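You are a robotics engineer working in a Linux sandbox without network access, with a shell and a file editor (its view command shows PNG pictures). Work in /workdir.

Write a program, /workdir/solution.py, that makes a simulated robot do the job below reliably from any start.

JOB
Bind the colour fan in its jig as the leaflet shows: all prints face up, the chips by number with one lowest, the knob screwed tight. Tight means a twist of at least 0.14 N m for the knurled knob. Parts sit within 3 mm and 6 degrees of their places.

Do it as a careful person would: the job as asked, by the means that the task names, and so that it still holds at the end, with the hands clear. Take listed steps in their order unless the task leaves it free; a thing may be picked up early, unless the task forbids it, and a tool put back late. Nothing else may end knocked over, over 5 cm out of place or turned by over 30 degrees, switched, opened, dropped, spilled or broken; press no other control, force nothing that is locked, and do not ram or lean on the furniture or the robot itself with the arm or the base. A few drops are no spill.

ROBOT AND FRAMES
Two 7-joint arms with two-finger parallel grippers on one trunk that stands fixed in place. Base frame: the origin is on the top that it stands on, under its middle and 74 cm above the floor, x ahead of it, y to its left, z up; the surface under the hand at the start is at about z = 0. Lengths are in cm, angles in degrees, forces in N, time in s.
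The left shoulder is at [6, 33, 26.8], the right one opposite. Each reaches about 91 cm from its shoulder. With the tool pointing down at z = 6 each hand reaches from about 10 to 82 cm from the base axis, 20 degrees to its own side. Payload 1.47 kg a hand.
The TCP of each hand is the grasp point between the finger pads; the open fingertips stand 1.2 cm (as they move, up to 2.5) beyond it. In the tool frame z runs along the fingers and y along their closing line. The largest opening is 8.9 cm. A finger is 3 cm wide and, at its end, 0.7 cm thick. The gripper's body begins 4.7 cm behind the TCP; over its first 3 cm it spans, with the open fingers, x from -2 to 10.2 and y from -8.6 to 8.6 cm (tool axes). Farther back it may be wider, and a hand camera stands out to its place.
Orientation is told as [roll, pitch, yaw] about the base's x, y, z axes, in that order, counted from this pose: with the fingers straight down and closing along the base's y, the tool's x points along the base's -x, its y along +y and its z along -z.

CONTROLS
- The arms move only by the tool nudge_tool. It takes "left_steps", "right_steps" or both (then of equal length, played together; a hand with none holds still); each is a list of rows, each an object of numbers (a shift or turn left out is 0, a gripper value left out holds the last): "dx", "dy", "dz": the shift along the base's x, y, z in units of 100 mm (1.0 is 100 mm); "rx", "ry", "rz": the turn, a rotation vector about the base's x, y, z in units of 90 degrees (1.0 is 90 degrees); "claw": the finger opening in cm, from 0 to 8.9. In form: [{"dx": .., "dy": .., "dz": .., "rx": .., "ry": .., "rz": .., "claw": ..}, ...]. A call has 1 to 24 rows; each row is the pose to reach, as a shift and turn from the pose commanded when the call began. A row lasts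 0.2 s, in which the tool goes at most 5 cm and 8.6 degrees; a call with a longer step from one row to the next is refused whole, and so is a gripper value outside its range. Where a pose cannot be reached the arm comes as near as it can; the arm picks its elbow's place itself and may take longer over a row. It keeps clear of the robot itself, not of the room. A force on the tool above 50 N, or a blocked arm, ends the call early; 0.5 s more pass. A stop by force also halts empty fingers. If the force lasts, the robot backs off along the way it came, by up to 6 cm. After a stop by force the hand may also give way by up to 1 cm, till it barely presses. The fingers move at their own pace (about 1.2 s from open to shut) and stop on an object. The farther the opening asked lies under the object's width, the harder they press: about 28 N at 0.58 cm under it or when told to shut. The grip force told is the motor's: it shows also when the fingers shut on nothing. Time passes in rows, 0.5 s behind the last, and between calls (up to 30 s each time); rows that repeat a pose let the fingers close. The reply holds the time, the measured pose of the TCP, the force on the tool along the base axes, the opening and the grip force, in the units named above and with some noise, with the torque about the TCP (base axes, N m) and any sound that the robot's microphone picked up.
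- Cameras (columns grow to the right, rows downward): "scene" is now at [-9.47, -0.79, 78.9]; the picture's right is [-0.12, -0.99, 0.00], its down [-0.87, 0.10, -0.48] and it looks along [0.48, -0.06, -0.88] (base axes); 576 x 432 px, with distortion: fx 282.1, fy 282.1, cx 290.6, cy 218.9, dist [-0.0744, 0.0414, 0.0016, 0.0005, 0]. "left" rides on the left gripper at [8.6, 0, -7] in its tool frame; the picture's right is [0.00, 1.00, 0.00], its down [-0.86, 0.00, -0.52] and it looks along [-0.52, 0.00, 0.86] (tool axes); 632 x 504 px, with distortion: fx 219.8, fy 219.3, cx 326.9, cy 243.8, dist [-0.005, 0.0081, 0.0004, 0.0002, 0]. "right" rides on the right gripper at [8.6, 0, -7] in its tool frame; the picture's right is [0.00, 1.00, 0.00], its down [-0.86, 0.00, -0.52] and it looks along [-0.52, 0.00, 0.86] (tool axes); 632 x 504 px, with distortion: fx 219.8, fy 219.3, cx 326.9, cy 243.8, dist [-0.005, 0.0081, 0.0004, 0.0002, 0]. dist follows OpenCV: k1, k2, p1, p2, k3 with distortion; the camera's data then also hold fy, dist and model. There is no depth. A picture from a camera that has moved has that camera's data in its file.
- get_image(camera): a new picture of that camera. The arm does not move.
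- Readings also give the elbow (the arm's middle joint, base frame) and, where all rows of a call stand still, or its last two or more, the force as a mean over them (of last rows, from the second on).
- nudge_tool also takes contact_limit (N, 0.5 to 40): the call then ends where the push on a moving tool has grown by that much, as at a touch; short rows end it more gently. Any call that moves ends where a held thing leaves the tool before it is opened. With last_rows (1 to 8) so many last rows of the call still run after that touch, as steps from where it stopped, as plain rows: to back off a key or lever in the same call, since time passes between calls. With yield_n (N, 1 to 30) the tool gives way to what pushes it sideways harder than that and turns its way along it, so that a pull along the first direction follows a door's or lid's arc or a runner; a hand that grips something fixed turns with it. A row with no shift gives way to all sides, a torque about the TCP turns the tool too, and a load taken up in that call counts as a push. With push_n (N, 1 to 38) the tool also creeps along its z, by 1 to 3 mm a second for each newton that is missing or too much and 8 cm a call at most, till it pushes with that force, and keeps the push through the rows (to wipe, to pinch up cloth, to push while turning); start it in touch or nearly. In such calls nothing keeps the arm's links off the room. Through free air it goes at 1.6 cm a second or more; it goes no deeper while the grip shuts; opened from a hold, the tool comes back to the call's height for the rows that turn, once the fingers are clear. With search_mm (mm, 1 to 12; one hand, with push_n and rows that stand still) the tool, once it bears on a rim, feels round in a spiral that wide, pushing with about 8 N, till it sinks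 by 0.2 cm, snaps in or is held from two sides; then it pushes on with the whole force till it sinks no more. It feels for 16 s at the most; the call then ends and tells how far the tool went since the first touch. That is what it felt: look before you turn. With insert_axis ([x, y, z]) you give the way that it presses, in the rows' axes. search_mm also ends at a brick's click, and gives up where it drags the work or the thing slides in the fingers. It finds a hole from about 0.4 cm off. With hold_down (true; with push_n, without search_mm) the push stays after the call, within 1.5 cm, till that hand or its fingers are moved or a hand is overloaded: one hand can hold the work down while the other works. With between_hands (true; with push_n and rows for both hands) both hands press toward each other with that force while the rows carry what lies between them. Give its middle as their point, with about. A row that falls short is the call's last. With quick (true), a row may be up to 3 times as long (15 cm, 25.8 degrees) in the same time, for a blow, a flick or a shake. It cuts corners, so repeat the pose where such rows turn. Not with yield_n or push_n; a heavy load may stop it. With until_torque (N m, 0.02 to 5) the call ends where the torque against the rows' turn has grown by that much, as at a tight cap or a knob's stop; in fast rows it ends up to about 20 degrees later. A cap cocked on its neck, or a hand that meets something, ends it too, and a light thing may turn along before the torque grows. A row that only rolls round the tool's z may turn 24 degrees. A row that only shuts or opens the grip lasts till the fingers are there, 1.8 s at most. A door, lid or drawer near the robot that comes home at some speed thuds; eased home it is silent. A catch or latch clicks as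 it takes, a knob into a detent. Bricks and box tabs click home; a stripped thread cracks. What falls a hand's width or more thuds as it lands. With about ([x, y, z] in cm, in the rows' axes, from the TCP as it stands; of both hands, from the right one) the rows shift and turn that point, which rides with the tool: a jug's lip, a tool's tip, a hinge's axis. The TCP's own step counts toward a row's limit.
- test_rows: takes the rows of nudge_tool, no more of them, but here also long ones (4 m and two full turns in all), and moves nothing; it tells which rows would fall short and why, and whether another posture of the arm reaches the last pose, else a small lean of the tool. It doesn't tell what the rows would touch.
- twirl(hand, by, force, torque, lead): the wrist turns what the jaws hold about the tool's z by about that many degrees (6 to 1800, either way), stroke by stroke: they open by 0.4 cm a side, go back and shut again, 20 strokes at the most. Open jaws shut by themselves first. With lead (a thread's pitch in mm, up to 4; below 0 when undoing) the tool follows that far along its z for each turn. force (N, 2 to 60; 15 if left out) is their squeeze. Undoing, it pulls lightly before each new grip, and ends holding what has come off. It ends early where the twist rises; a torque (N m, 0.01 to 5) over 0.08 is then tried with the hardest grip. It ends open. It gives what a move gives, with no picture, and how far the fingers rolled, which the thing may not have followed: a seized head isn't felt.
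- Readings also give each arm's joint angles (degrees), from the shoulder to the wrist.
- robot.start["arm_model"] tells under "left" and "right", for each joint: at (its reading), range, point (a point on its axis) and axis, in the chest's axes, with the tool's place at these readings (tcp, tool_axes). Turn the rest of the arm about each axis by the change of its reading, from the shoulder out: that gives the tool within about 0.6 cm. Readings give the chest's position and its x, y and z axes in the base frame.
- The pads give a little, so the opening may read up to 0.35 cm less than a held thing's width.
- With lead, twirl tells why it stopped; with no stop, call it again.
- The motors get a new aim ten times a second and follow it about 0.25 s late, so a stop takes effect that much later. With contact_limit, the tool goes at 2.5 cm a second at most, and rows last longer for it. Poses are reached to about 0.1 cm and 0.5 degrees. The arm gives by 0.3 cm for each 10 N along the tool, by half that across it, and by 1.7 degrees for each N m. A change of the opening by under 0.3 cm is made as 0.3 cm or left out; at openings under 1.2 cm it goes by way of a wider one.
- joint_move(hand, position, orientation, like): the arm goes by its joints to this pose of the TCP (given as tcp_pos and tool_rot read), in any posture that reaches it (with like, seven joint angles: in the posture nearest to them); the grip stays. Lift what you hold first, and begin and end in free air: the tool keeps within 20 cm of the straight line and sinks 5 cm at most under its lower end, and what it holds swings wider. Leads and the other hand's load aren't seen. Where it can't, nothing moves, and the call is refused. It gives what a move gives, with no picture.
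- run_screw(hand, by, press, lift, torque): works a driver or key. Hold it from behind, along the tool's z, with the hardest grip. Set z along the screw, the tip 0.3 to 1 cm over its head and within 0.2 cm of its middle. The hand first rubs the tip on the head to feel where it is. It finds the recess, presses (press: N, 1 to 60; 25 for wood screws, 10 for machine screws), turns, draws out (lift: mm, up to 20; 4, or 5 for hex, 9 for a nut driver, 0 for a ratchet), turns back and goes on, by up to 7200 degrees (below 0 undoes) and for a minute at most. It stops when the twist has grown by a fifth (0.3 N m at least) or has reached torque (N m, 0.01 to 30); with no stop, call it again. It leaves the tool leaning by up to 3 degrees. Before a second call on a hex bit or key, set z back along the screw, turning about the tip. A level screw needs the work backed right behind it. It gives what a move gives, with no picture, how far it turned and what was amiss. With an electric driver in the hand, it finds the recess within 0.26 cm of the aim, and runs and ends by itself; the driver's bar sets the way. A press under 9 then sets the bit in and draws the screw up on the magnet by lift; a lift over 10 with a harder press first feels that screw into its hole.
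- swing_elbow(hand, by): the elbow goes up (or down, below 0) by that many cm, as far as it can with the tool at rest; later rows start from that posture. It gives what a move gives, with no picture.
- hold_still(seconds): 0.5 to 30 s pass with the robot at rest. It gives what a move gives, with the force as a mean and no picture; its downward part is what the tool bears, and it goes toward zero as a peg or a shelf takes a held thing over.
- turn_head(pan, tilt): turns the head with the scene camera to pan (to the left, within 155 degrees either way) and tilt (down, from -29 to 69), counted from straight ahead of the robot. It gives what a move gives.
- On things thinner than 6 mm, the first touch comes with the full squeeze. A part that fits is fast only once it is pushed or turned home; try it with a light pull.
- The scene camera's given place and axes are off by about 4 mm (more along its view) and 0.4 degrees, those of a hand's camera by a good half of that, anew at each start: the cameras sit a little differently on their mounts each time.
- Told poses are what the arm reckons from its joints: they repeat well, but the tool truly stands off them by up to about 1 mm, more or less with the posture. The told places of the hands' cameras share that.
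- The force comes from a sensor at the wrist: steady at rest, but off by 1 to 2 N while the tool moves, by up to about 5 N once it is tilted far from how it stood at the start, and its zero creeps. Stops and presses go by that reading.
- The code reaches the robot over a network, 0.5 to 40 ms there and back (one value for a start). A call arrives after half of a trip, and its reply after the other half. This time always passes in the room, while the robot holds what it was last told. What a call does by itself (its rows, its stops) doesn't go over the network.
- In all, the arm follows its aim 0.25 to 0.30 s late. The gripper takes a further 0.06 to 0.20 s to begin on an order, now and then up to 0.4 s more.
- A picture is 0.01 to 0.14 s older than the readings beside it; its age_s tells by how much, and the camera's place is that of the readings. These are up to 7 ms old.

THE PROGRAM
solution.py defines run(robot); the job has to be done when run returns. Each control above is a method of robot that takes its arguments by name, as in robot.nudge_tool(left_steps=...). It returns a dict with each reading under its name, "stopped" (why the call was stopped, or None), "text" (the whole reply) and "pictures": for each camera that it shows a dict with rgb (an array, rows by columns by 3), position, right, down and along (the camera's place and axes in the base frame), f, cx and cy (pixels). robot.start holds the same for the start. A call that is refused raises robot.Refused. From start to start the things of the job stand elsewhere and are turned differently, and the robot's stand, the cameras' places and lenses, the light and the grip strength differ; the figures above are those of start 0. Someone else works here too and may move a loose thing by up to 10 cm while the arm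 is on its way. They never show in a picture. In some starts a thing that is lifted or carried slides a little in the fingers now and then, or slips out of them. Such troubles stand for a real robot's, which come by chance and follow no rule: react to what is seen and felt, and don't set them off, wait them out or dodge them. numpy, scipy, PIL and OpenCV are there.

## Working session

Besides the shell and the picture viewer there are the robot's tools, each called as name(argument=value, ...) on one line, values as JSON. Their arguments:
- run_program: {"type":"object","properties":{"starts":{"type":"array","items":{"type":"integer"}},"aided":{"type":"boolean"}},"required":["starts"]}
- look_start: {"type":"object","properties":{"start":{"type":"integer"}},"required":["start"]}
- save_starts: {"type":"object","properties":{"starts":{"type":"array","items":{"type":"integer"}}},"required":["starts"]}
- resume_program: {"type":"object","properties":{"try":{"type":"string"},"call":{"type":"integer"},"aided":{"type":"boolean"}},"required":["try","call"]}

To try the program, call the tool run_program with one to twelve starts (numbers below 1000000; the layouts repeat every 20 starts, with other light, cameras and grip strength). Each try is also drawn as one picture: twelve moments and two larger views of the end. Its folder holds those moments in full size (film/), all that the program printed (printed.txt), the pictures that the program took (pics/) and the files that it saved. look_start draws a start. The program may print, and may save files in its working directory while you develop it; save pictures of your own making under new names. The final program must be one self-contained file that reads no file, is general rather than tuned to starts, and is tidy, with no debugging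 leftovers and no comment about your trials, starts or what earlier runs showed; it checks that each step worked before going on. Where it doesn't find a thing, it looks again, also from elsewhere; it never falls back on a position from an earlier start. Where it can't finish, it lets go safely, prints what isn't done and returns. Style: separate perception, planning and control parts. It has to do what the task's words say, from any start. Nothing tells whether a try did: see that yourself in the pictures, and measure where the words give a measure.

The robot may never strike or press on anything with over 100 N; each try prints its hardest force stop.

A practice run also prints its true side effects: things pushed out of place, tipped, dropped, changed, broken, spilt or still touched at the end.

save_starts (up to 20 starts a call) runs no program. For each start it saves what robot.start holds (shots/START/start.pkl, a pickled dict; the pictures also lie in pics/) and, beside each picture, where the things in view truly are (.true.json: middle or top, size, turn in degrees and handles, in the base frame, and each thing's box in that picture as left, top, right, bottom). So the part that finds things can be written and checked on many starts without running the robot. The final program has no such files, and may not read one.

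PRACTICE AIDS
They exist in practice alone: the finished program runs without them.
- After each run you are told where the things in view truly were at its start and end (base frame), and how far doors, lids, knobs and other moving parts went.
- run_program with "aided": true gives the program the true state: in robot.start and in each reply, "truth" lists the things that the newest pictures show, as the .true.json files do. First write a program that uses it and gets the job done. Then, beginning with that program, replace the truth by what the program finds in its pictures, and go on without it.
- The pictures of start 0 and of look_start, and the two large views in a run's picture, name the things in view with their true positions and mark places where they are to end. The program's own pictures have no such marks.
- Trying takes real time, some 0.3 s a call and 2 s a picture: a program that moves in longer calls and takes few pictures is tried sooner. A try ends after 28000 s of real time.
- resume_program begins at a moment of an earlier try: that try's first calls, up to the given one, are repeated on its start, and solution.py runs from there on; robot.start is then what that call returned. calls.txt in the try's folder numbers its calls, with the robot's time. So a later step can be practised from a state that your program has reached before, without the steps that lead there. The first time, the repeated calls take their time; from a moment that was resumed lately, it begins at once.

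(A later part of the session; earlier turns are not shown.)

```bash
cd /workdir; cat src/00_head.py src/10_geometry.py src/20_view.py
```

```text
"""Binds the colour fan: post, back cover, chips 1 to 12, title cover, washer, knob."""

from contextlib import suppress
from functools import cached_property
from itertools import chain, product

import cv2
import numpy as np
from scipy.optimize import least_squares
from scipy.spatial.transform import Rotation

# All lengths are in cm, angles in degrees.

# The gripper: openings, and how far the fingertips then stand beyond the TCP.
FINGER_ARC = ((0.0, 2.0, 3.6, 5.0, 6.0, 7.0, 8.9), (2.48, 2.53, 2.47, 2.31, 2.13, 1.9, 1.26))
PAD_WIDTH, PAD_TIP = 3.0, 2.5

# Heights of what a part can rest on.
TABLE_TOP, PLATE_TOP, RACK_TOP, WASHER_REST, RAIL_TOP = 0.0, 1.0, 1.2, 1.9, 2.0

# The jig, from the middle of its plate with x toward the guides.
POCKET_X, POCKET_FLOOR, BED_TOP, GUIDE_X, GUIDE_TOP = -4.25, 1.5, 2.0, 4.2, 6.0
STRIP_X, LEAFLET_X = -0.25, 20.5

# The parts.
STRIP_WIDTH, STRIP_HOLE_X, CHIP_THICKNESS, COVER_THICKNESS = 3.6, -4.0, 0.24, 0.3
POST_HEAD, POST_HEAD_HEIGHT, POST_WIDTH, POST_SHOULDER, POST_LENGTH = 1.6, 0.4, 0.8, 4.4, 5.5
WASHER_WIDTH, WASHER_THICKNESS, HOLE_WIDTH = 2.2, 0.4, 0.9
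KNOB_WIDTH, KNOB_HEIGHT, THREAD_PITCH_MM = 2.4, 1.35, 1.25
POST_TOP = POCKET_FLOOR + POST_LENGTH

# Heights of the TCP on its way and of the underside of what it carries; limits of the arms.
TRAVEL_HEIGHT, CARRY_HEIGHT = 14.0, 7.8
JOINT_SLACK, LEFT_LIMIT, TRUNK_RADIUS = 6.0, 51.0, 11.0

# The twist (N m) that the knob is tightened with; 0.14 counts as tight.
KNOB_TWIST = 0.2

# How often a part is handled before the job is given up; the push (N) with which it is dragged.
ATTEMPTS, DRAG_FORCE = 16, 4.0

# The change of colour per pixel that makes a clear edge; how much larger a strip looks than it is.
EDGE_STRENGTH, EDGE_BLOOM = 4.0, 0.035

WOOD, STEEL, PAPER, INK = (130, 104, 78), (165, 163, 163), (228, 228, 228), (45, 46, 48)
CREAM, STRIPE_GREEN, PLATE_BLUE = (232, 220, 178), (60, 102, 92), (92, 103, 112)
CHIP_COLOURS = ((173, 55, 52), (210, 114, 55), (221, 187, 46), (62, 116, 68), (48, 132, 139), (58, 80, 164),
                (91, 62, 132), (214, 141, 169), (112, 80, 62), (89, 91, 98), (166, 169, 178), (217, 219, 223))

# The numbers on the chips' labels, in cells of 0.15 cm.
NUMBERS = """
......++.... ....++++.... ....+++..... .....++++... ...++++++... .....++.....
....+##+.... ...+####+... ...+####+... ....+###+... ...#####+... ...+####+...
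....###+.... ...###+##... ...##+##+... ....+###+... ...##++++... ...##++##...
....+##+.... ...##++##... ...##.+##... ....####+... ...##+...... ...##+.#+...
.....+#+.... ...##++##... .....+##+... ....#+##+... ...#####.... ...##+......
.....+##.... ......+#+... .....+##.... ...+#+##+... ...##+##+... ...##+##+...
.....+##.... .....+##+... .....+##+... ...+#.##+... ...++.+##... ...######...
.....+##.... .....##+.... ......+#+... ...##.##+... ......+##... ...##++##...
.....+##.... ....+#+..... ...##.+##... ...##+##+... ...##.+##... ...##++##...
.....+#+.... ...+##+..... ...##.+#+... ..+######... ...##++##... ...##++##...
.....+#+.... ...#####+... ...#####+... ...+++##+... ...#####+... ...#####+...
.....+#+.... ...######... ...+###+.... ......+#+... ...+####.... ...+####+...
...++++++... .....++..... .....++..... ..++...+++.. ...+++..++.. ..++...++...
...######... ...+####+... ....####+... .+##+.####+. ..+##+.+##.. .+##..####+.
...+++###... ...##+###... ...+##+#+... +###++##+##. .+###++###.. +###++##+##.
......##+... ...##.+##... ...##+.##... ++##+##+.##. .++##+++##.. ++##++#+.##+
.....+##.... ...##++#+... ...##+.##... ..##+##+.##. ...##+.+##.. ..##++#+.##+
.....##+.... ...+####+... ...##++##... ..##+##+.##. ...##+.+##.. ..##+...+##.
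.....##+.... ...#####+... ...+#####... ..##+##+.##. ...##+.+##.. ..##....##+.
....+##..... ...##.+##... ....+++##... ..##+##+.##. ...##+.+##.. ..##...+##..
....##+..... ...##.+##... .......##... ..##+##+.##. ...##+.+##.. ..##..+##...
....##+..... ...##++##... ...+#++##... ..##+##+.##. ...##+.+##.. ..##+.##+...
...+##+..... ...#####+... ...+####+... ..##++#####. ...##+.+##.. ..##.+##+++.
...+##...... ....####.... ....####.... ..##+.+###+. ...##+.+##.. ..##.+#####+
"""


# =============================================================================
# Geometry
# =============================================================================

UP = np.array([0.0, 0.0, 1.0])
TOOL_DOWN = np.diag([-1.0, 1.0, -1.0])


def unit(v):
    v = np.asarray(v, float)
    return v / np.maximum(np.linalg.norm(v, axis=-1, keepdims=True), 1e-9)


def frame(position=(0, 0, 0), axes=None):
    """A 4 x 4 pose."""
    pose = np.eye(4)
    pose[:3, 3] = position
    if axes is not None:
        pose[:3, :3] = axes
    return pose


def spin(x=0.0, y=0.0, z=0.0):
    """The rotation matrix of a rotation vector in degrees."""
    return cv2.Rodrigues(np.radians([float(x), float(y), float(z)]))[0]


def level(x, y, z, heading=0.0):
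    return frame((x, y, z), spin(z=heading))


def offset(values):
    """The pose of a shift (three values) and a rotation vector (three values)."""
    return frame(values[:3], spin(*values[3:6]))


def shifted(pose, by):
    return frame(pose[:3, 3] + by, pose[:3, :3])


def raised(pose, height):
    return frame((pose[0, 3], pose[1, 3], height), pose[:3, :3])


def apply(pose, points):
    return np.asarray(points, float) @ pose[:3, :3].T + pose[:3, 3]


def lowest(pose, points):
    return float(apply(pose, points)[:, 2].min())


def inverse(pose):
    return frame(-pose[:3, 3] @ pose[:3, :3], pose[:3, :3].T)


def turn_between(a, b):
    """The rotation vector (degrees, base axes) that turns pose a into pose b."""
    return Rotation.from_matrix(b[:3, :3] @ a[:3, :3].T).as_rotvec(degrees=True)


def distance(a, b):
    return float(np.linalg.norm(a[:3, 3] - b[:3, 3]))


def between(a, b, share):
    return frame(a[:3, 3] + share * (b[:3, 3] - a[:3, 3]),
                 spin(*(share * turn_between(a, b))) @ a[:3, :3])


def heading(pose):
    return bearing(pose[:3, 0])


def tilt(pose):
    return float(np.degrees(np.arccos(np.clip(pose[2, 2], -1, 1))))


def bearing(vector):
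    return float(np.degrees(np.arctan2(vector[1], vector[0])))


def wrapped(angle, period=360.0):
    return (angle + period / 2) % period - period / 2


def tool_axes(yaw, lean=0.0):
    """Fingers down. The camera stands toward `yaw`; with `lean` the wrist leans toward it."""
    return spin(z=yaw + 180) @ spin(y=-lean) @ TOOL_DOWN


def box(xs, ys, zs):
    return np.array([(x, y, z) for x in xs for y in ys for z in zs], float)


def fingertip_depth(opening):
    """How far the fingertips stand beyond the TCP; they move on arcs."""
    return float(np.interp(opening, *FINGER_ARC))


# =============================================================================
# Perception: pictures, and fitting of known outlines to them
# =============================================================================

def tone(colours):
    return np.log(np.asarray(colours, np.float32) + 15)


class View:
    """One picture with its camera. `mount` corrects the told pose of the camera."""

    def __init__(self, picture, mount=None):
        self.rgb = np.ascontiguousarray(picture["rgb"])
        self.pixels = self.rgb.astype(np.float32)
        u, _, vt = np.linalg.svd(np.array([picture[k] for k in ("right", "down", "along")]).T)
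        self.told = frame(picture["position"], u @ vt)
        self.pose = self.told if mount is None else self.told @ mount
        self.focal = np.array([picture["f"], picture.get("fy", picture["f"])])
        self.centre = np.array([picture["cx"], picture["cy"]])
        self.lens = np.array(picture.get("dist", np.zeros(5)), float)
        self.free = np.ones(self.rgb.shape[:2], np.uint8)
        self.brightness = float(np.median(self.pixels[:300:4, ::4]))
        self.tool = None

    def ride_on(self, tool, opening, margin=5):
        """Marks what the gripper that carries the camera hides."""
        self.tool = tool
        for corners in gripper_hulls(opening):
            self.cover(apply(tool, corners), margin)
        return self

    @property
    def eye(self):
        return self.pose[:3, 3]

    @cached_property
    def tones(self):
        """The smoothed picture in a scale on which light and shade only add a constant."""
        return tone(cv2.GaussianBlur(self.pixels, (0, 0), 1.0) * WOOD[1] / self.brightness)

    @cached_property
    def brass(self):
        """The contours of what has the colour of brass."""
        red, green, blue = np.moveaxis(cv2.GaussianBlur(self.pixels, (0, 0), 0.8) + 1, -1, 0)
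        free = self.free > 0
        cast = 0.78 / min(np.median((blue / green)[free]), 0.9)
        # Colour bleeds from bright spots into the dark beside them.
        bleed = np.maximum(0.2 * cv2.dilate(green, np.ones((7, 7))), 0.14 * self.brightness)
        yellowness = (green - cast * blue) / (green + bleed)
        mask = (yellowness > 0.31) & (green > 0.45 * red) & free
        mask = cv2.morphologyEx(mask.astype(np.uint8), cv2.MORPH_OPEN, np.ones((3, 3)))
        gleam = (green > 0.92 * red) & (red > 235) & (yellowness > 0.03)
        mask[gleam & (cv2.dilate(mask, np.ones((9, 9))) > 0)] = 1
        mask = cv2.morphologyEx(mask, cv2.MORPH_CLOSE, np.ones((3, 3)))
        mask = cv2.morphologyEx(mask, cv2.MORPH_OPEN, cv2.getStructuringElement(cv2.MORPH_ELLIPSE, (5, 5)))
        contours = cv2.findContours(mask, cv2.RETR_EXTERNAL, cv2.CHAIN_APPROX_NONE)[0]
        return [contour[:, 0].astype(float) for contour in contours if cv2.contourArea(contour) > 25]

    def project(self, points, pose=None):
        pose = self.pose if pose is None else pose
        local = (np.asarray(points, float) - pose[:3, 3]) @ pose[:3, :3]
        depth = np.maximum(local[..., 2], 0.2)
        x, y = np.clip(local[..., 0] / depth, -3, 3), np.clip(local[..., 1] / depth, -3, 3)
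        k1, k2, p1, p2, k3 = self.lens
        r2 = np.minimum(x * x + y * y, 4.0)
        gain = 1 + r2 * (k1 + r2 * (k2 + r2 * k3))
        bent = np.stack([x * gain + 2 * p1 * x * y + p2 * (r2 + 2 * x * x),
                         y * gain + 2 * p2 * x * y + p1 * (r2 + 2 * y * y)], -1)
        return bent * self.focal + self.centre

    def ray(self, pixel):
        matrix = np.array([[self.focal[0], 0, self.centre[0]], [0, self.focal[1], self.centre[1]], [0, 0, 1]])
        x, y = cv2.undistortPoints(np.array(pixel, float).reshape(1, 1, 2), matrix, self.lens).ravel()
        return unit(self.pose[:3, :3] @ [x, y, 1.0])

    def on_plane(self, pixel, height):
        ray = self.ray(pixel)
        return self.eye + ray * (height - self.eye[2]) / min(ray[2], -0.05)

    def facing(self, pose):
        """The cosine of the angle at which the plane z = 0 of a pose is seen."""
        return float(pose[:3, 2] @ unit(self.eye - pose[:3, 3]))

    def cover(self, corners, margin=2):
        """Marks what the convex body with these corners hides."""
        hull = cv2.convexHull(self.project(corners).round().astype(np.int32))
        cv2.fillConvexPoly(self.free, hull, 0)
        cv2.polylines(self.free, [hull], True, 0, 2 * margin)

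    def shows(self, pixels, border=3):
        rows, cols = self.free.shape
        u, v = np.moveaxis(np.round(pixels).astype(int), -1, 0)
        inside = (u >= border) & (u < cols - border) & (v >= border) & (v < rows - border)
        return inside & (self.free[np.clip(v, 0, rows - 1), np.clip(u, 0, cols - 1)] > 0)

    def sample(self, pixels, image=None):
        image = self.pixels if image is None else image
        grid = np.asarray(pixels, np.float32)
        flat = grid.reshape(-1, grid.shape[-2], 2) if grid.ndim > 2 else grid[None]
        values = cv2.remap(image, flat, None, cv2.INTER_LINEAR, borderMode=cv2.BORDER_REPLICATE)
        return values.reshape(grid.shape[:-1] + image.shape[2:])

    def colours(self, points):
        """The colours at those of the points that the picture shows."""
        pixels = self.project(points).reshape(-1, 2)
        return self.sample(pixels)[self.shows(pixels)]

    def flatten(self, pose, xs, ys):
        """The plane z = 0 of a pose as a picture (rows along x), and where it is seen."""
        x, y = np.meshgrid(xs, ys, indexing="ij")
        pixels = self.project(apply(pose, np.stack([x, y, 0 * x], -1)))
        return self.sample(pixels), self.shows(pixels)


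def gripper_hulls(opening):
    """Convex bodies (tool frame) that cover the gripper in its own camera."""
    half, tip = opening / 2, fingertip_depth(opening)
    hulls = [box((-4, 3.75), (-4.6, 4.6), (-6.4, -5.0))]
    for side in (-1, 1):
        knuckle = box((-1.5, 1.5), (side * (half + 0.2), side * (half + 2.6)), (tip - 5.4, tip - 3.3))
        pad = box((-1.5, 1.5), (side * half, side * (half + 0.7)), (tip - 3.7, tip))
        root = box((-1.5, 2.0), (side * 1.5, side * 7.5), (-7.5, -6.0))
        hulls += [pad, np.vstack([box((-1.5, 1.5), (side * (half + 0.7),), (tip,)), knuckle]),
                  np.vstack([knuckle, root])]
    return hulls


class Outline:
    """Edge points of a part with their tangents.

    `walls` is the depth of the wall beneath an edge; below zero, the edge is the foot of a wall.
    A point with a radius lies on the axis of a round piece and stands for one of its flanks.
    """

    def __init__(self, points, tangents, walls=0.0, radii=0.0):
        self.points = points
        self.tangents = np.broadcast_to(tangents, points.shape)
        self.walls, self.radii = (np.broadcast_to(np.asarray(v, float), len(points)) for v in (walls, radii))

    def __add__(self, other):
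        return Outline(*(np.concatenate([getattr(self, k), getattr(other, k)])
                         for k in ("points", "tangents", "walls", "radii")))

    @staticmethod
    def line(a, b, z, wall, count):
        a, b = np.array([*a, z], float), np.array([*b, z], float)
        return Outline(a + (np.arange(count)[:, None] + 1) / (count + 1) * (b - a), unit(b - a), wall)

    @staticmethod
    def rectangle(x0, x1, y0, y1, z, wall, counts):
        corners = [(x0, y0), (x1, y0), (x1, y1), (x0, y1), (x0, y0)]
        sides = [Outline.line(corners[k], corners[k + 1], z, wall, counts[k % 2]) for k in range(4)]
        return sum(sides[1:], sides[0])

    @staticmethod
    def arc(x, y, z, radius, wall, count, start=0.0, end=360.0):
        """Counterclockwise for a rim, clockwise for a hole."""
        angles = np.radians(start + (end - start) * (np.arange(count) + 0.5) / count)
        cos, sin = np.cos(angles), np.sin(angles)
        return Outline(np.stack([x + radius * cos, y + radius * sin, z + 0 * cos], -1),
                       np.sign(end - start) * np.stack([-sin, cos, 0 * cos], -1), wall)

    @staticmethod
    def flanks(z0, z1, radius, count):
        points = np.outer(np.linspace(z0, z1, count), UP)
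        return Outline(points, UP, 0, radius) + Outline(points, UP, 0, -radius)

    def grown(self, by):
        return Outline(self.points + by * np.cross(self.tangents, UP), self.tangents, self.walls)

    def with_feet(self):
        return self + Outline(self.points - self.walls[:, None] * UP, self.tangents, -self.walls)

    def seen(self, view, pose, camera=None):
        """Pixels, normals and uncertainty (infinite if hidden). A wall that shows blurs its edge."""
        points, tangents = apply(pose, self.points), self.tangents @ pose[:3, :3].T
        if self.radii.any():
            points = points + self.radii[:, None] * unit(np.cross(tangents, points - view.eye))
        pixels, ahead, foot = view.project(
            [points, points + 0.02 * tangents, points - self.walls[:, None] * pose[:3, 2]], camera)
        normals = unit(ahead - pixels)[:, ::-1] * (-1, 1)
        wall = np.maximum(np.sign(self.walls) * np.sum((foot - pixels) * normals, -1), 0)
        blurred = 0.6 * wall * np.exp(-(wall / 2.5) ** 2) * (self.walls > 0)
        sigma = np.where(self.walls < 0, np.where(wall > 2.5, 0.5, np.inf), np.hypot(0.4, 0.4 * np.minimum(wall, 3.0)))
        return pixels + blurred[:, None] * normals, normals, sigma


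def nearest_edges(view, pixels, normals, reach):
    """For each pixel the way along its normal to the clearest edge close by, and its strength.

    An edge that runs askew counts for less.
    """
    steps = np.arange(-reach - 1.5, reach + 1.6, 0.5)
    across = normals[:, ::-1] * (-1, 1)
    grid = pixels[:, None] + steps[:, None] * normals[:, None]
    before, through, after = (view.sample(grid + k * across[:, None]) for k in (-1.2, 0, 1.2))
    profile = (before + through + after) / 3
    slope = np.linalg.norm(profile[:, 4:] + profile[:, 3:-1] - profile[:, 1:-3] - profile[:, :-4], axis=-1) / 3
    askew = np.linalg.norm(after - before, axis=-1)[:, 3:-3] / 2.4
    left, middle, right, ways = slope[:, :-2], slope[:, 1:-1], slope[:, 2:], steps[3:-3]
    strength = np.where((middle >= left) & (middle >= right), np.maximum(middle - 1.2 * askew, 0), 0)
    pick = np.arange(len(pixels)), (strength * np.exp(-0.5 * (ways / (0.7 * reach)) ** 2)).argmax(1)
    bend = np.maximum(2 * middle[pick] - left[pick] - right[pick], 1e-6)
    return ways[pick[1]] + np.clip(0.25 * (right[pick] - left[pick]) / bend, -0.25, 0.25), strength[pick]


def fit_edges(views, predict, spread, reaches=(6, 4, 2.5, 2), start=None):
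    """Finds the values (near zero, by `spread`) at which predict(values, view) lies on edges.

    Returns them with the share of the visible outline that lies on an edge.
    """
    spread = np.asarray(spread, float)
    values = np.zeros(len(spread)) if start is None else np.array(start, float)
    free = np.flatnonzero(spread > 0)
    for reach in reaches:
        misses, strengths, sigmas, slopes = [], [], [], []
        for view in views:
            pixels, normals, sigma = predict(values, view)
            keep = view.shows(pixels) & np.isfinite(sigma)
            if not keep.any():
                continue
            miss, strength = nearest_edges(view, pixels[keep], normals[keep], reach)
            moved = [predict(values + 1e-3 * np.eye(len(values))[k], view)[0] for k in free]
            slopes.append(np.sum((np.array(moved) - pixels) * normals, -1).T[keep] / 1e-3)
            misses.append(miss)
            strengths.append(strength)
            sigmas.append(sigma[keep])
        if sum(map(len, misses)) < 8:
            return values, 0.0
        miss, strength, sigma, slope = map(np.concatenate, (misses, strengths, sigmas, slopes))
        clear = strength ** 2 / (strength ** 2 + EDGE_STRENGTH ** 2)
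        step = np.zeros(len(free))
        for tolerance in np.geomspace(reach, max(0.2 * reach, 0.5), 6):
            weight = clear / sigma ** 2 / (1 + ((miss - slope @ step) / tolerance) ** 2) ** 2
            step = np.linalg.solve((slope.T * weight) @ slope + np.diag(spread[free] ** -2.0),
                                   (slope.T * weight) @ miss - values[free] / spread[free] ** 2)
        values[free] += step
    on_edge = (np.abs(miss - slope @ step) < 0.6 + sigma) & (strength > 0.5 * EDGE_STRENGTH)
    return values, float(on_edge.mean())


def fit_pose(views, outline, pose, spread, reaches=(5, 3.5, 2.5, 2), tries=1, enough=0.88, judge=None):
    """Refines a pose; `spread` tells how far it may shift and turn along its own axes.

    Further tries begin at scattered poses, until the fit is good enough. `judge` gives a factor
    on the quality of a fitted pose.
    """
    scatter = np.random.default_rng(0).normal(size=(tries, 6)) * spread
    scatter[0] = 0
    best, best_quality = pose, -1.0
    for start in scatter:
        values, quality = fit_edges(views, lambda v, view: outline.seen(view, pose @ offset(v)), spread, reaches, start)
        if judge is not None:
            quality *= judge(pose @ offset(values))
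        if quality > best_quality + 0.02:
            best, best_quality = pose @ offset(values), quality
        if best_quality >= enough:
            break
    return best, best_quality


def evolve(rate, spread, count):
    """A few unlike sets of values (near zero, by `spread`) that rate highest, by random search."""
    random, spread = np.random.default_rng(0), np.asarray(spread, float)
    values = random.normal(size=(20000, len(spread))) * spread
    for kept, reach in zip((600, 400, 250, 150, 100, 60, 40), np.geomspace(0.25, 0.03, 7)):
        parents = values[np.argsort(-rate(values))[:kept]]
        broods = parents[:, None] + random.normal(size=(kept, 24, len(spread))) * spread * reach
        broods[:, 0] = parents
        values = broods[np.arange(kept), rate(broods.reshape(-1, len(spread))).reshape(kept, -1).argmax(1)]
    best = []
    for candidate in values[np.argsort(-rate(values))]:
        if len(best) < count and all(np.linalg.norm((candidate - other) / spread) > 0.5 for other in best):
            best.append(candidate)
    return best


class Pattern:
    """How something flat looks from above, to search pictures for it."""

    def __init__(self, length, width, cell, ground, layers, shade=lambda colours: colours):
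        """`layers` lists (shape, colour); a shape tells for x and y whether they lie in it.

        `shade` turns colours into the values that are compared.
        """
        counts = [2 * round(size / cell / 2) + 1 for size in (length, width)]
        x, y = np.meshgrid(*((np.arange(4 * n) - 2 * n + 0.5) * cell / 4 for n in counts), indexing="ij")
        image = np.full(x.shape + (3,), ground, np.float32)
        for shape, colour in layers:
            image[shape(x, y)] = colour
        self.cell, self.shade = cell, shade
        self.image = cv2.GaussianBlur(shade(cv2.resize(image, counts[::-1], interpolation=cv2.INTER_AREA)), (0, 0), 0.7)

    def search(self, view, height, headings, count):
        """The level poses at this height where the picture is most like the pattern."""
        half = int(min(1.15 * (view.eye[2] - height) + 6, 45.0) / self.cell)
        centre = view.on_plane(view.centre - (0, 50), height)[:2]
        span = np.arange(-half, half + 1) * self.cell
        flat, seen = view.flatten(level(*centre, height), span, span)
        flat[~seen] = np.median(flat[seen], 0)
        flat = cv2.GaussianBlur(self.shade(flat), (0, 0), 0.6)
        # A fine chequer keeps faint shadows from scoring as well as real contrast.
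        chequer = (np.indices(flat.shape)[:2].sum(0) % 2 * 12).astype(np.float32)
        margin = np.array(self.image.shape[:2]) // 2
        peaks = []
        for angle in headings:
            turned = cv2.warpAffine(flat, cv2.getRotationMatrix2D((half, half), -angle, 1), seen.shape)
            score = cv2.matchTemplate(turned + chequer, self.image, cv2.TM_CCOEFF_NORMED)
            for cell in np.argwhere((score == cv2.dilate(score, np.ones((9, 9)))) & (score > 0.3)):
                place = centre + spin(z=angle)[:2, :2] @ (cell + margin - half) * self.cell
                peaks.append((score[tuple(cell)], *place, angle))
        poses = []
        for _, x, y, angle in sorted(peaks, reverse=True):
            if len(poses) < count and all(np.hypot(*(pose[:2, 3] - (x, y))) > 1.5 for pose in poses):
                poses.append(level(x, y, height, angle))
        return poses


def patch(x0, x1, y0, y1):
    return lambda x, y: (x0 < x) & (x < x1) & (y0 < y) & (y < y1)


def disc(diameter, centre=0.0):
    return lambda x, y: np.hypot(x - centre, y) < diameter / 2
```

```bash
cd /workdir; cat src/30_parts.py
```

```text
# =============================================================================
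# Perception: the jig and the parts
# =============================================================================

def blueness(colours):
    """Low for wood, brass and yellow; about one for white and steel."""
    return (colours[..., 2] + 2.0) / (colours[..., 0] + 2.0)


def coolness(colours):
    """A shade that sets steel and grey paint off from wood, however they gleam."""
    return 250 * np.clip(blueness(colours), 0.55, 1.1)


def wood_around(view, pose, radius):
    """Near one where a circle round a pose lies mostly on wood."""
    colours = view.colours(apply(pose, ring(radius)))
    red, green, blue = colours.T
    wooden = (red > green) & (green > blue) & (blueness(colours) > 0.25) & (blueness(colours) < 0.93)
    return ramp(wooden.sum() / max(len(wooden), 8), 0.4, 0.7)


def ring(radius, z=0.0, count=16):
    return Outline.arc(0, 0, z, radius, 0, count).points


def ramp(value, low, high):
    return float(np.clip((value - low) / (high - low), 0, 1))


def correlation(a, b):
    a, b = a - a.mean(), b - b.mean()
    return float((a * b).sum() / max(np.linalg.norm(a) * np.linalg.norm(b), 1e-6))


def best_of(fits):
    return max(fits, key=lambda fit: fit[1], default=(None, 0.0))


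def snapped(height, rests, reach):
    """The height of a known surface if one is close, else the height as measured."""
    rest = min(rests, key=lambda rest: abs(rest - height))
    return rest if abs(rest - height) < reach else height


class Jig:
    """Pose: on the table under the middle of the plate, x toward the guides."""

    name = "jig"
    outline = (Outline.rectangle(-7.5, 7.5, -5.5, 5.5, PLATE_TOP, 1.0, (30, 22))
               + Outline.line((3.6, -2.65), (4.85, -2.65), GUIDE_TOP, 5.0, 4)
               + Outline.line((4.85, 2.65), (3.6, 2.65), GUIDE_TOP, 5.0, 4))
    bed = (Outline.line((-3.0, -1.21), (5.2, -1.21), BED_TOP, 1.0, 14)
           + Outline.line((5.2, 1.21), (-3.0, 1.21), BED_TOP, 1.0, 14)
           + Outline.line((-5.2, -1.32), (-3.4, -1.32), BED_TOP, 1.0, 6)
           + Outline.line((-3.4, 1.32), (-5.2, 1.32), BED_TOP, 1.0, 6))
    empty = (outline + bed + Outline.line((5.22, -1.1), (5.22, 1.1), BED_TOP, 1.0, 6)
             + Outline.line((-5.52, 1.2), (-5.52, -1.2), BED_TOP, 1.0, 6))
    mouth = bed + Outline.line((-3.37, 0.8), (-3.37, -0.8), BED_TOP, 0.5, 10)
    pattern = Pattern(17.5, 13.5, 0.4, WOOD, [(patch(-7.5, 7.5, -5.5, 5.5), PLATE_BLUE)], coolness)

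    def guides_shown(self, view, pose):
        """Whether yellow stands where the guides should."""
        for side in (-1, 1):
            colours = view.colours(apply(pose, box((3.7, 4.2, 4.7), side * np.array([1.8, 2.3, 2.8]), (4, 5, 6))))
            if ((blueness(colours) < 0.62) & (colours[:, 1] > 0.75 * colours[:, 0])).sum() < 4:
                return False
        return True

    def fit(self, views, pose, doubt=0.3, tries=6):
        return fit_pose(views, self.outline, pose, (doubt, doubt, 0, 0, 0, 5 * doubt), tries=tries, enough=0.8)

    def calibrate(self, views, pose):
        """From views of the empty jig: the correction of the camera's pose, the jig's pose and the quality."""
        def predict(values, view):
            return self.empty.seen(view, pose @ level(*values[6:8], 0, values[8]), view.told @ offset(values[:6]))
        values = None
        for count in range(1, len(views) + 1):
            values, quality = fit_edges(views[:count], predict, (0.2,) * 3 + (0.3,) * 3 + (0.4, 0.4, 1.0),
                                        (9, 6, 4, 3, 2), values)
        return offset(values[:6]), pose @ level(*values[6:8], 0, values[8]), quality

    def aim(self, view, pose):
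        """The pose by the mouth of the pocket, in a picture that also shows the post over it."""
        return fit_pose([view], self.mouth, pose, (0.08, 0.08, 0, 0, 0, 0.2), (2.5, 2, 2))[0]

    def find(self, view):
        found = []
        for guess in self.pattern.search(view, PLATE_TOP, range(0, 180, 4), 4):
            for turn in (0, 180):
                pose, quality = self.fit([view], raised(guess, 0) @ level(0, 0, 0, turn))
                if self.guides_shown(view, pose):
                    found.append((pose, quality))
        return found


class Part:
    """A part that is found by its outline and told by its colour.

    A kind of part gives `bare`, points that show its own colour, and `beside`, groups of points just
    off its sides. A dropped one lies near `attitude` (roll, pitch, yaw), by `scatter` (shifts, turns).
    `base` is the height of its pose over its underside.
    """

    sure, likely = 0.65, 0.45
    attitude, level_within = (0, 0, 0), 8.0

    def strangeness(self, tones):
        """How far tones are from the part's own, light and shade allowed for."""
        gaps = tones - tone(self.colour)
        light = gaps.mean(-1)
        return np.linalg.norm(gaps - light[..., None], axis=-1) + 0.4 * np.maximum(np.abs(light + 0.15) - 0.45, 0)

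    def contrast(self, view, places, turns):
        """For many poses: how well a patch of the part's shape and colour stands out there."""
        pixels = view.project(places[:, None] + np.vstack([self.bare, *self.beside]) @ turns.transpose(0, 2, 1))
        tones, count = view.sample(pixels, view.tones), len(self.bare)
        own = tones[:, :count].mean(1)
        alike = np.where(view.shows(pixels), 1 / (1 + np.sum((tones - own[:, None]) ** 2, -1) / 0.05), 0.6)
        sides = 1.05 - alike[:, count:].reshape(len(own), len(self.beside), -1).mean(-1)
        return alike[:, :count].mean(1) * sides.prod(1) ** 0.6 / (1 + (self.strangeness(own) / 0.25) ** 2)

    def sightings(self, views, pose):
        """Rough poses around an expected one at which the part stands out in all pictures."""
        def poses(values):
            angles = values[:, 3:] + self.attitude + (0, 0, heading(pose))
            return np.r_[pose[:2, 3], 2.4] + values[:, :3], Rotation.from_euler("xyz", angles, degrees=True).as_matrix()
        best = evolve(lambda values: sum(self.contrast(view, *poses(values)) for view in views), self.scatter, 6)
        return list(map(frame, *poses(np.array(best))))

    def survey(self, views, pose):
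        """The pose by pictures from several sides, however the part lies near where it was expected."""
        fits = [self.settle(views, pose)]
        if fits[0][1] < 0.72:
            found = [guess for rest in self.rests for guess, quality in self.find(views[-1], rest)
                     if quality > self.likely]
            fits += [self.settle(views, guess) for guess in found + self.sightings(views, pose)]
        return best_of(fits)

    def bedded(self, views, pose, rests):
        """A nearly level pose made level, on the surface close beneath it."""
        if tilt(pose) > self.level_within:
            return pose
        height = snapped(pose[2, 3] - self.base, rests, self.snap_within) + self.base
        return self.refit(views, level(*pose[:2, 3], height, heading(pose)))[0]


class Strip(Part):
    """A chip or a cover. Pose: in the middle of the printed face, x away from the hole."""

    CELL = 0.15
    rests, sure, likely = (RAIL_TOP, RACK_TOP, TABLE_TOP), 0.6, 0.4
    look_height, level_within, snap_within = 13.0, 1.5, 0.14
    scatter = 3.5, 3.5, 2.0, 40, 14, 45
    body = (Outline.line((-4.1, -1.8), (5.1, -1.8), 0, 0.24, 16) + Outline.line((5.1, 1.8), (-4.1, 1.8), 0, 0.24, 16)
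            + Outline.line((5.5, -1.4), (5.5, 1.4), 0, 0.24, 8) + Outline.line((-5.5, 0.6), (-5.5, -0.6), 0, 0.24, 3)
            + Outline.arc(-4.1, 0.4, 0, 1.4, 0.24, 6, 90, 180) + Outline.arc(-4.1, -0.4, 0, 1.4, 0.24, 6, 180, 270)
            + Outline.arc(5.1, -1.4, 0, 0.4, 0.24, 2, 270, 360) + Outline.arc(5.1, 1.4, 0, 0.4, 0.24, 2, 0, 90)
            + Outline.arc(STRIP_HOLE_X, 0, 0, HOLE_WIDTH / 2, 0.24, 12, 360, 0))
    inside = np.vstack([box((-4.2, -3, -1.5, 0, 1.5), (-1.3, 1.3), (0,)), box((-5, -2, 0.8), (0,), (0,))])
    beside = [*(box((-3.8, -2, -0.2, 1.6), (y,), (0,)) for y in (-2.35, 2.35)), box((-6.1, 6.1), (-0.6, 0.6), (0,))]

    def __init__(self, name, thickness, colour, layers=(), outline=body, ink=None, ink_corner=None):
        """`ink` is the print in cells, from `ink_corner` toward -x (rows) and -y (columns)."""
        def face(x, y):
            return patch(-4.1, 5.5, -1.8, 1.8)(x, y) | (np.hypot(x + 4.1, np.maximum(abs(y) - 0.4, 0)) < 1.4)
        self.name, self.base, self.ink, self.ink_corner = name, thickness, ink, ink_corner
        self.colour = np.array(colour, float)
        self.outline = outline.grown(EDGE_BLOOM)
        self.hull = box((-5.5, 5.5), (-1.8, 1.8), (-thickness, 0))
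        self.bare = np.array([point for point in self.inside if not any(shape(*point[:2]) for shape, _ in layers)])
        self.pattern = Pattern(12.4, 5.0, 0.3, WOOD,
                               [(face, colour), (disc(HOLE_WIDTH, STRIP_HOLE_X), (60, 48, 36)), *layers])
        self.back = self if ink is None else Strip(name, thickness, colour)
        self.rivals = []

    @classmethod
    def in_order(cls):
        """Back cover, chips 1 to 12 and title cover."""
        rows = [row.split() for row in NUMBERS.split("\n") if row]
        label, stripe = (2.1, 5.1, -1.5, 1.5), (-2.65, 4.95, 0.55, 1.45)
        chips = []
        for k, colour in enumerate(CHIP_COLOURS):
            cells = [[".+#".index(cell) / 2 for cell in row[k % 6]] for row in rows[k // 6 * 12:k // 6 * 12 + 12]]
            half = 0.45 if k < 9 else 0.75
            layers = [(patch(*label), PAPER), (patch(3.15, 4.9, -half, half), (105, 105, 105))]
            outline = cls.body if min(colour) > 200 else cls.body + Outline.rectangle(*label, 0, 0, (8, 8))
            chips.append(cls(f"chip {k + 1}", CHIP_THICKNESS, colour, layers, outline,
                             np.pad(cells, ((1, 0), (2, 2))), (5.025, 1.125)))
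        for chip in chips:
            chip.rivals = chips
        title = cls("title cover", COVER_THICKNESS, CREAM, [(patch(*stripe), STRIPE_GREEN)],
                    cls.body + Outline.rectangle(*stripe, 0, 0, (10, 3)),
                    np.pad(np.ones((50, 6)), ((3, 2), (1, 4))), (5.3, 1.53))
        return [cls("back cover", COVER_THICKNESS, INK), *chips, title]

    def overturned(self, pose):
        """The pose of the other face."""
        return pose @ frame((0, 0, -self.base), spin(x=180))

    def likeness(self, view, pose, play=0):
        """How well the face agrees with this strip's print, from 0 to 1."""
        if self.ink is None:
            return self.plainness(view, pose)
        xs, ys = (first - self.CELL * np.arange(-play, count + play)
                  for first, count in zip(self.ink_corner, self.ink.shape))
        face, seen = view.flatten(pose, xs, ys)
        if seen.mean() < 0.7:
            return 0.0
        corner, along, across = view.project(apply(pose, [(4, 0, 0), (4 + self.CELL, 0, 0), (4, self.CELL, 0)]))
        blur = [0.8 / max(np.linalg.norm(step - corner), 0.2) for step in (across, along)]
        ink = cv2.GaussianBlur(self.ink, (0, 0), sigmaX=blur[0], sigmaY=blur[1], borderType=cv2.BORDER_REPLICATE)
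        windows = [np.s_[i:i + ink.shape[0], j:j + ink.shape[1]] for i, j in np.ndindex(2 * play + 1, 2 * play + 1)]
        lightness = face[..., 0] if self.rivals else 2 * face[..., 0] - 1.7 * face[..., 1]
        return max(0.0, *(correlation(ink[seen[w]], -lightness[w][seen[w]]) for w in windows))

    def plainness(self, view, pose):
        """Near one for a face of the strip's colour without print."""
        face, seen = view.flatten(pose, np.arange(-3.0, 5.1, 0.15), np.arange(-1.3, 1.31, 0.15))
        if seen.mean() < 0.6:
            return 0.0
        tones = tone(face * WOOD[1] / view.brightness)
        printed = (tones - cv2.GaussianBlur(tones, (0, 0), 4))[seen].std()
        return ramp(printed, 0.13, 0.07) * ramp(np.percentile(self.strangeness(tones[seen]), 20), 0.4, 0.18)

    def colour_gap(self, view, pose):
        """How far a chip's colour, taken against its white label, is from this chip's; gleam allowed for."""
        body = view.colours(apply(pose, self.bare))
        label = view.colours(apply(pose, box((3.4, 4.0, 4.6), (-1.2, 1.2), (0,))))
        if len(body) < 4 or len(label) < 2:
            return 0.0
        dullest = np.median(body[np.argsort(body.min(-1))[:4]], 0) / (np.median(label, 0) + 1)
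        own = self.colour / PAPER
        return min(np.linalg.norm(own + gleam * (1 - own) - dullest) + 0.2 * gleam for gleam in (0, 0.15, 0.3, 0.45))

    def fit(self, views, pose, spread, tries=1):
        """The quality is low if the last picture shows the print or the colour of another strip."""
        def judge(fitted):
            return ramp(self.likeness(views[-1], fitted), 0.2, 0.85)
        pose, quality = fit_pose(views, self.outline, pose, spread, tries=tries, judge=judge)
        if self.ink is None:
            turned = fit_pose(views, self.outline, pose @ level(0, 0, 0, 180), spread, tries=tries, judge=judge)
            pose, quality = max((pose, quality), turned, key=lambda fitted: fitted[1])
        if self.rivals:
            scores = {chip: chip.likeness(views[-1], pose, 1) - 0.5 * chip.colour_gap(views[-1], pose)
                      for chip in self.rivals}
            quality *= ramp(scores[self] - max(scores.values()), -0.06, -0.01)
        return pose, quality

    def find(self, view, rest):
        return [self.fit([view], guess, (0.2, 0.15, 0, 0, 0, 2), 3)
                for guess in self.pattern.search(view, rest + self.base, range(0, 360, 5), 4)]

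    def settle(self, views, pose):
        """Fits either face. A plain one counts for less, as less tells it from other things."""
        if sum(view.facing(pose) for view in views) < 0:
            pose = self.overturned(pose)
        views = sorted((view for view in views if view.facing(pose) > 0.2), key=lambda view: view.facing(pose))
        if not views:
            return pose, 0.0
        spread = 0.3, 0.2, 0.25, 6, 3, 3
        fits = [self.fit(views, pose, spread, 6)]
        if self.back is not self and fits[0][1] < self.sure:
            other, quality = self.back.fit(views, pose, spread, 6)
            fits += [(self.overturned(other), quality ** 1.5), self.fit(views, other, spread, 3)]
        return best_of(fits)

    def refit(self, views, pose):
        if pose[2, 2] < 0:
            other, quality = self.back.refit(views, self.overturned(pose))
            return self.overturned(other), quality
        return self.fit(views, pose, (0.2, 0.25, 0, 0, 0, 2), 10)

    def in_hand(self, view, pose):
        fitted = self.fit([view], pose, (0.1, 0.04, 0.05, 0.5, 1, 0.4), 3)
        if fitted[1] < 0.8:
            return best_of([fitted, self.fit([view], pose, (0.6, 0.05, 0.3, 1, 6, 0.5), 24)])
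        return fitted

    def seated(self, views, pose):
        return self.fit(views, pose, (0.08, 0.05, 0.08, 0.5, 1, 0.5), 4)


class SmallPart(Part):
    """A part whose outline alone might be taken for something else."""

    snap_within = 0.3

    def judged(self, views, pose, spread, tries):
        pose, quality = self.fit(views, pose, spread, tries)
        return pose, quality * max(self.likeness(view, pose) for view in views)

    def settle(self, views, pose):
        return self.judged(views, pose, (0.15, 0.15, 0.25, 4, 4, 6), 6)

    def refit(self, views, pose):
        spread = np.where(np.abs(pose[2, :3]) < 0.7, 0.15, 0)
        return self.judged(views, pose, (*spread, *np.where(spread, 0, 4)), 4)

    def seated(self, views, pose):
        return self.judged(views, pose, (0.08, 0.08, 0.05, 1, 1, 2), 3)


class Washer(SmallPart):
    """Pose: in the middle of the upper face."""

    name, colour, base = "washer", PAPER, WASHER_THICKNESS
    rests = WASHER_REST, RACK_TOP, TABLE_TOP
    look_height = 8.0
    scatter = 3.5, 3.5, 2.0, 20, 20, 1
    outline = (Outline.arc(0, 0, 0, WASHER_WIDTH / 2, WASHER_THICKNESS, 24)
               + Outline.arc(0, 0, 0, HOLE_WIDTH / 2, WASHER_THICKNESS, 12, 360, 0))
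    hull = np.vstack([ring(WASHER_WIDTH / 2, z) for z in (-WASHER_THICKNESS, 0)])
    bare, beside = ring(0.78, count=8), [*np.split(ring(1.5, -0.2, 12), 3), ring(0.1, count=4)]
    pattern = Pattern(3.4, 3.4, 0.15, WOOD, [(disc(WASHER_WIDTH), PAPER), (disc(HOLE_WIDTH), WOOD)])

    def likeness(self, view, pose):
        """How clearly a white ring stands out from what is around it."""
        face, around = (view.colours(apply(pose, ring(radius))) for radius in (0.82, 1.5))
        if min(len(face), len(around)) < 8:
            return 0.0
        brighter = np.percentile(face.min(-1), 20) / np.percentile(around.min(-1), 65)
        return ramp(brighter, 1.0, 1.3) * ramp(np.median(face.min(-1) / face.max(-1)), 0.5, 0.7)

    def fit(self, views, pose, spread, tries=1):
        return fit_pose(views, self.outline, pose, np.r_[spread[:5], 0], (4, 3, 2, 2), tries)

    def find(self, view, rest):
        fits = [self.judged([view], guess, (0.2, 0.2, 0, 0, 0, 0), 1)
                for guess in self.pattern.search(view, rest + WASHER_THICKNESS, [0], 6)]
        return [(pose, quality * wood_around(view, pose, 1.5)) for pose, quality in fits]

    def in_hand(self, view, pose):
        return self.fit([view], pose, (0.15, 0.03, 0.05, 0.5, 1, 2), 4)


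class Post(SmallPart):
    """Pose: under the middle of the head, z along the shank."""

    name, colour, base = "post", STEEL, 0.0
    rests = RACK_TOP, TABLE_TOP
    look_height = 11.0
    attitude, scatter = (93, 0, 0), (4.0, 4.0, 1.0, 10, 1, 120)
    outline = (Outline.rectangle(-0.8, 0.8, -0.8, 0.8, POST_HEAD_HEIGHT, POST_HEAD_HEIGHT, (7, 7)).with_feet()
               + Outline.flanks(1.2, 4.2, POST_WIDTH / 2, 5) + Outline.flanks(4.65, 5.2, 0.28, 3)
               + Outline.arc(0, 0, POST_LENGTH, 0.2, 0, 6))
    hull = np.vstack([box((-0.8, 0.8), (-0.8, 0.8), (0, POST_HEAD_HEIGHT)), ring(0.25, POST_LENGTH, 4)])
    bare = np.vstack([box((0,), (0,), np.linspace(1.2, 5.1, 7)), box((-0.55, 0.55), (0,), (0.2,))])
    beside = [*(box((x,), (0,), (2, 3, 4, 5)) for x in (-0.8, 0.8)),
              np.array([(0, 0, 6.3), (0, 0, -1.2), (-1.4, 0, 0.2), (1.4, 0, 0.2)])]
    pattern = Pattern(3.2, 3.2, 0.15, WOOD, [(patch(-0.8, 0.8, -0.8, 0.8), STEEL)], coolness)

    def contrast(self, view, places, turns):
        """The shank's sides are where the camera sees them."""
        axes = turns[..., 2]
        across = unit(np.cross(axes, places - view.eye))
        return super().contrast(view, places, np.stack([across, np.cross(axes, across), axes], -1))

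    def likeness(self, view, pose):
        return ramp(self.contrast(view, pose[None, :3, 3], pose[None, :3, :3])[0], 0.04, 0.12)

    def steel_on_wood(self, view, pose):
        """How clearly steel shows at the head and at the tip, with wood around the head."""
        head = view.colours(apply(pose, box((-0.6, 0.6), (-0.6, 0.6), (POST_HEAD_HEIGHT,))))
        tip = view.colours(apply(pose, np.outer(np.linspace(4.6, 5.4, 5), UP)))
        around = view.colours(apply(pose, ring(1.7)))
        if len(head) < 2 or len(tip) < 3 or len(around) < 6:
            return 0.0
        ground = np.percentile(blueness(around), 60)
        return (ramp(np.median(blueness(head)) / ground, 1.0, 1.2) * ramp(np.median(blueness(tip)) / ground, 1.0, 1.2)
                * wood_around(view, pose, 1.7))

    def fit(self, views, pose, spread, tries=1):
        return fit_pose(views, self.outline, pose, spread, (4, 3, 2, 2), tries, enough=0.8)

    def find(self, view, rest):
        fits = [self.fit([view], raised(guess, rest), (0.15, 0.15, 0, 0, 0, 8), 3)
                for guess in self.pattern.search(view, rest + POST_HEAD_HEIGHT, range(0, 90, 15), 12)]
        return [(pose, quality * self.steel_on_wood(view, pose)) for pose, quality in fits]

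    def in_hand(self, view, pose):
        """The two edges of the head's wall lie close together, so the search keeps near each guess."""
        return fit_pose([view], self.outline, pose, (0.12, 0.03, 0.03, 0.5, 1.5, 2), (2, 2, 1.5), 8, enough=0.85)
```

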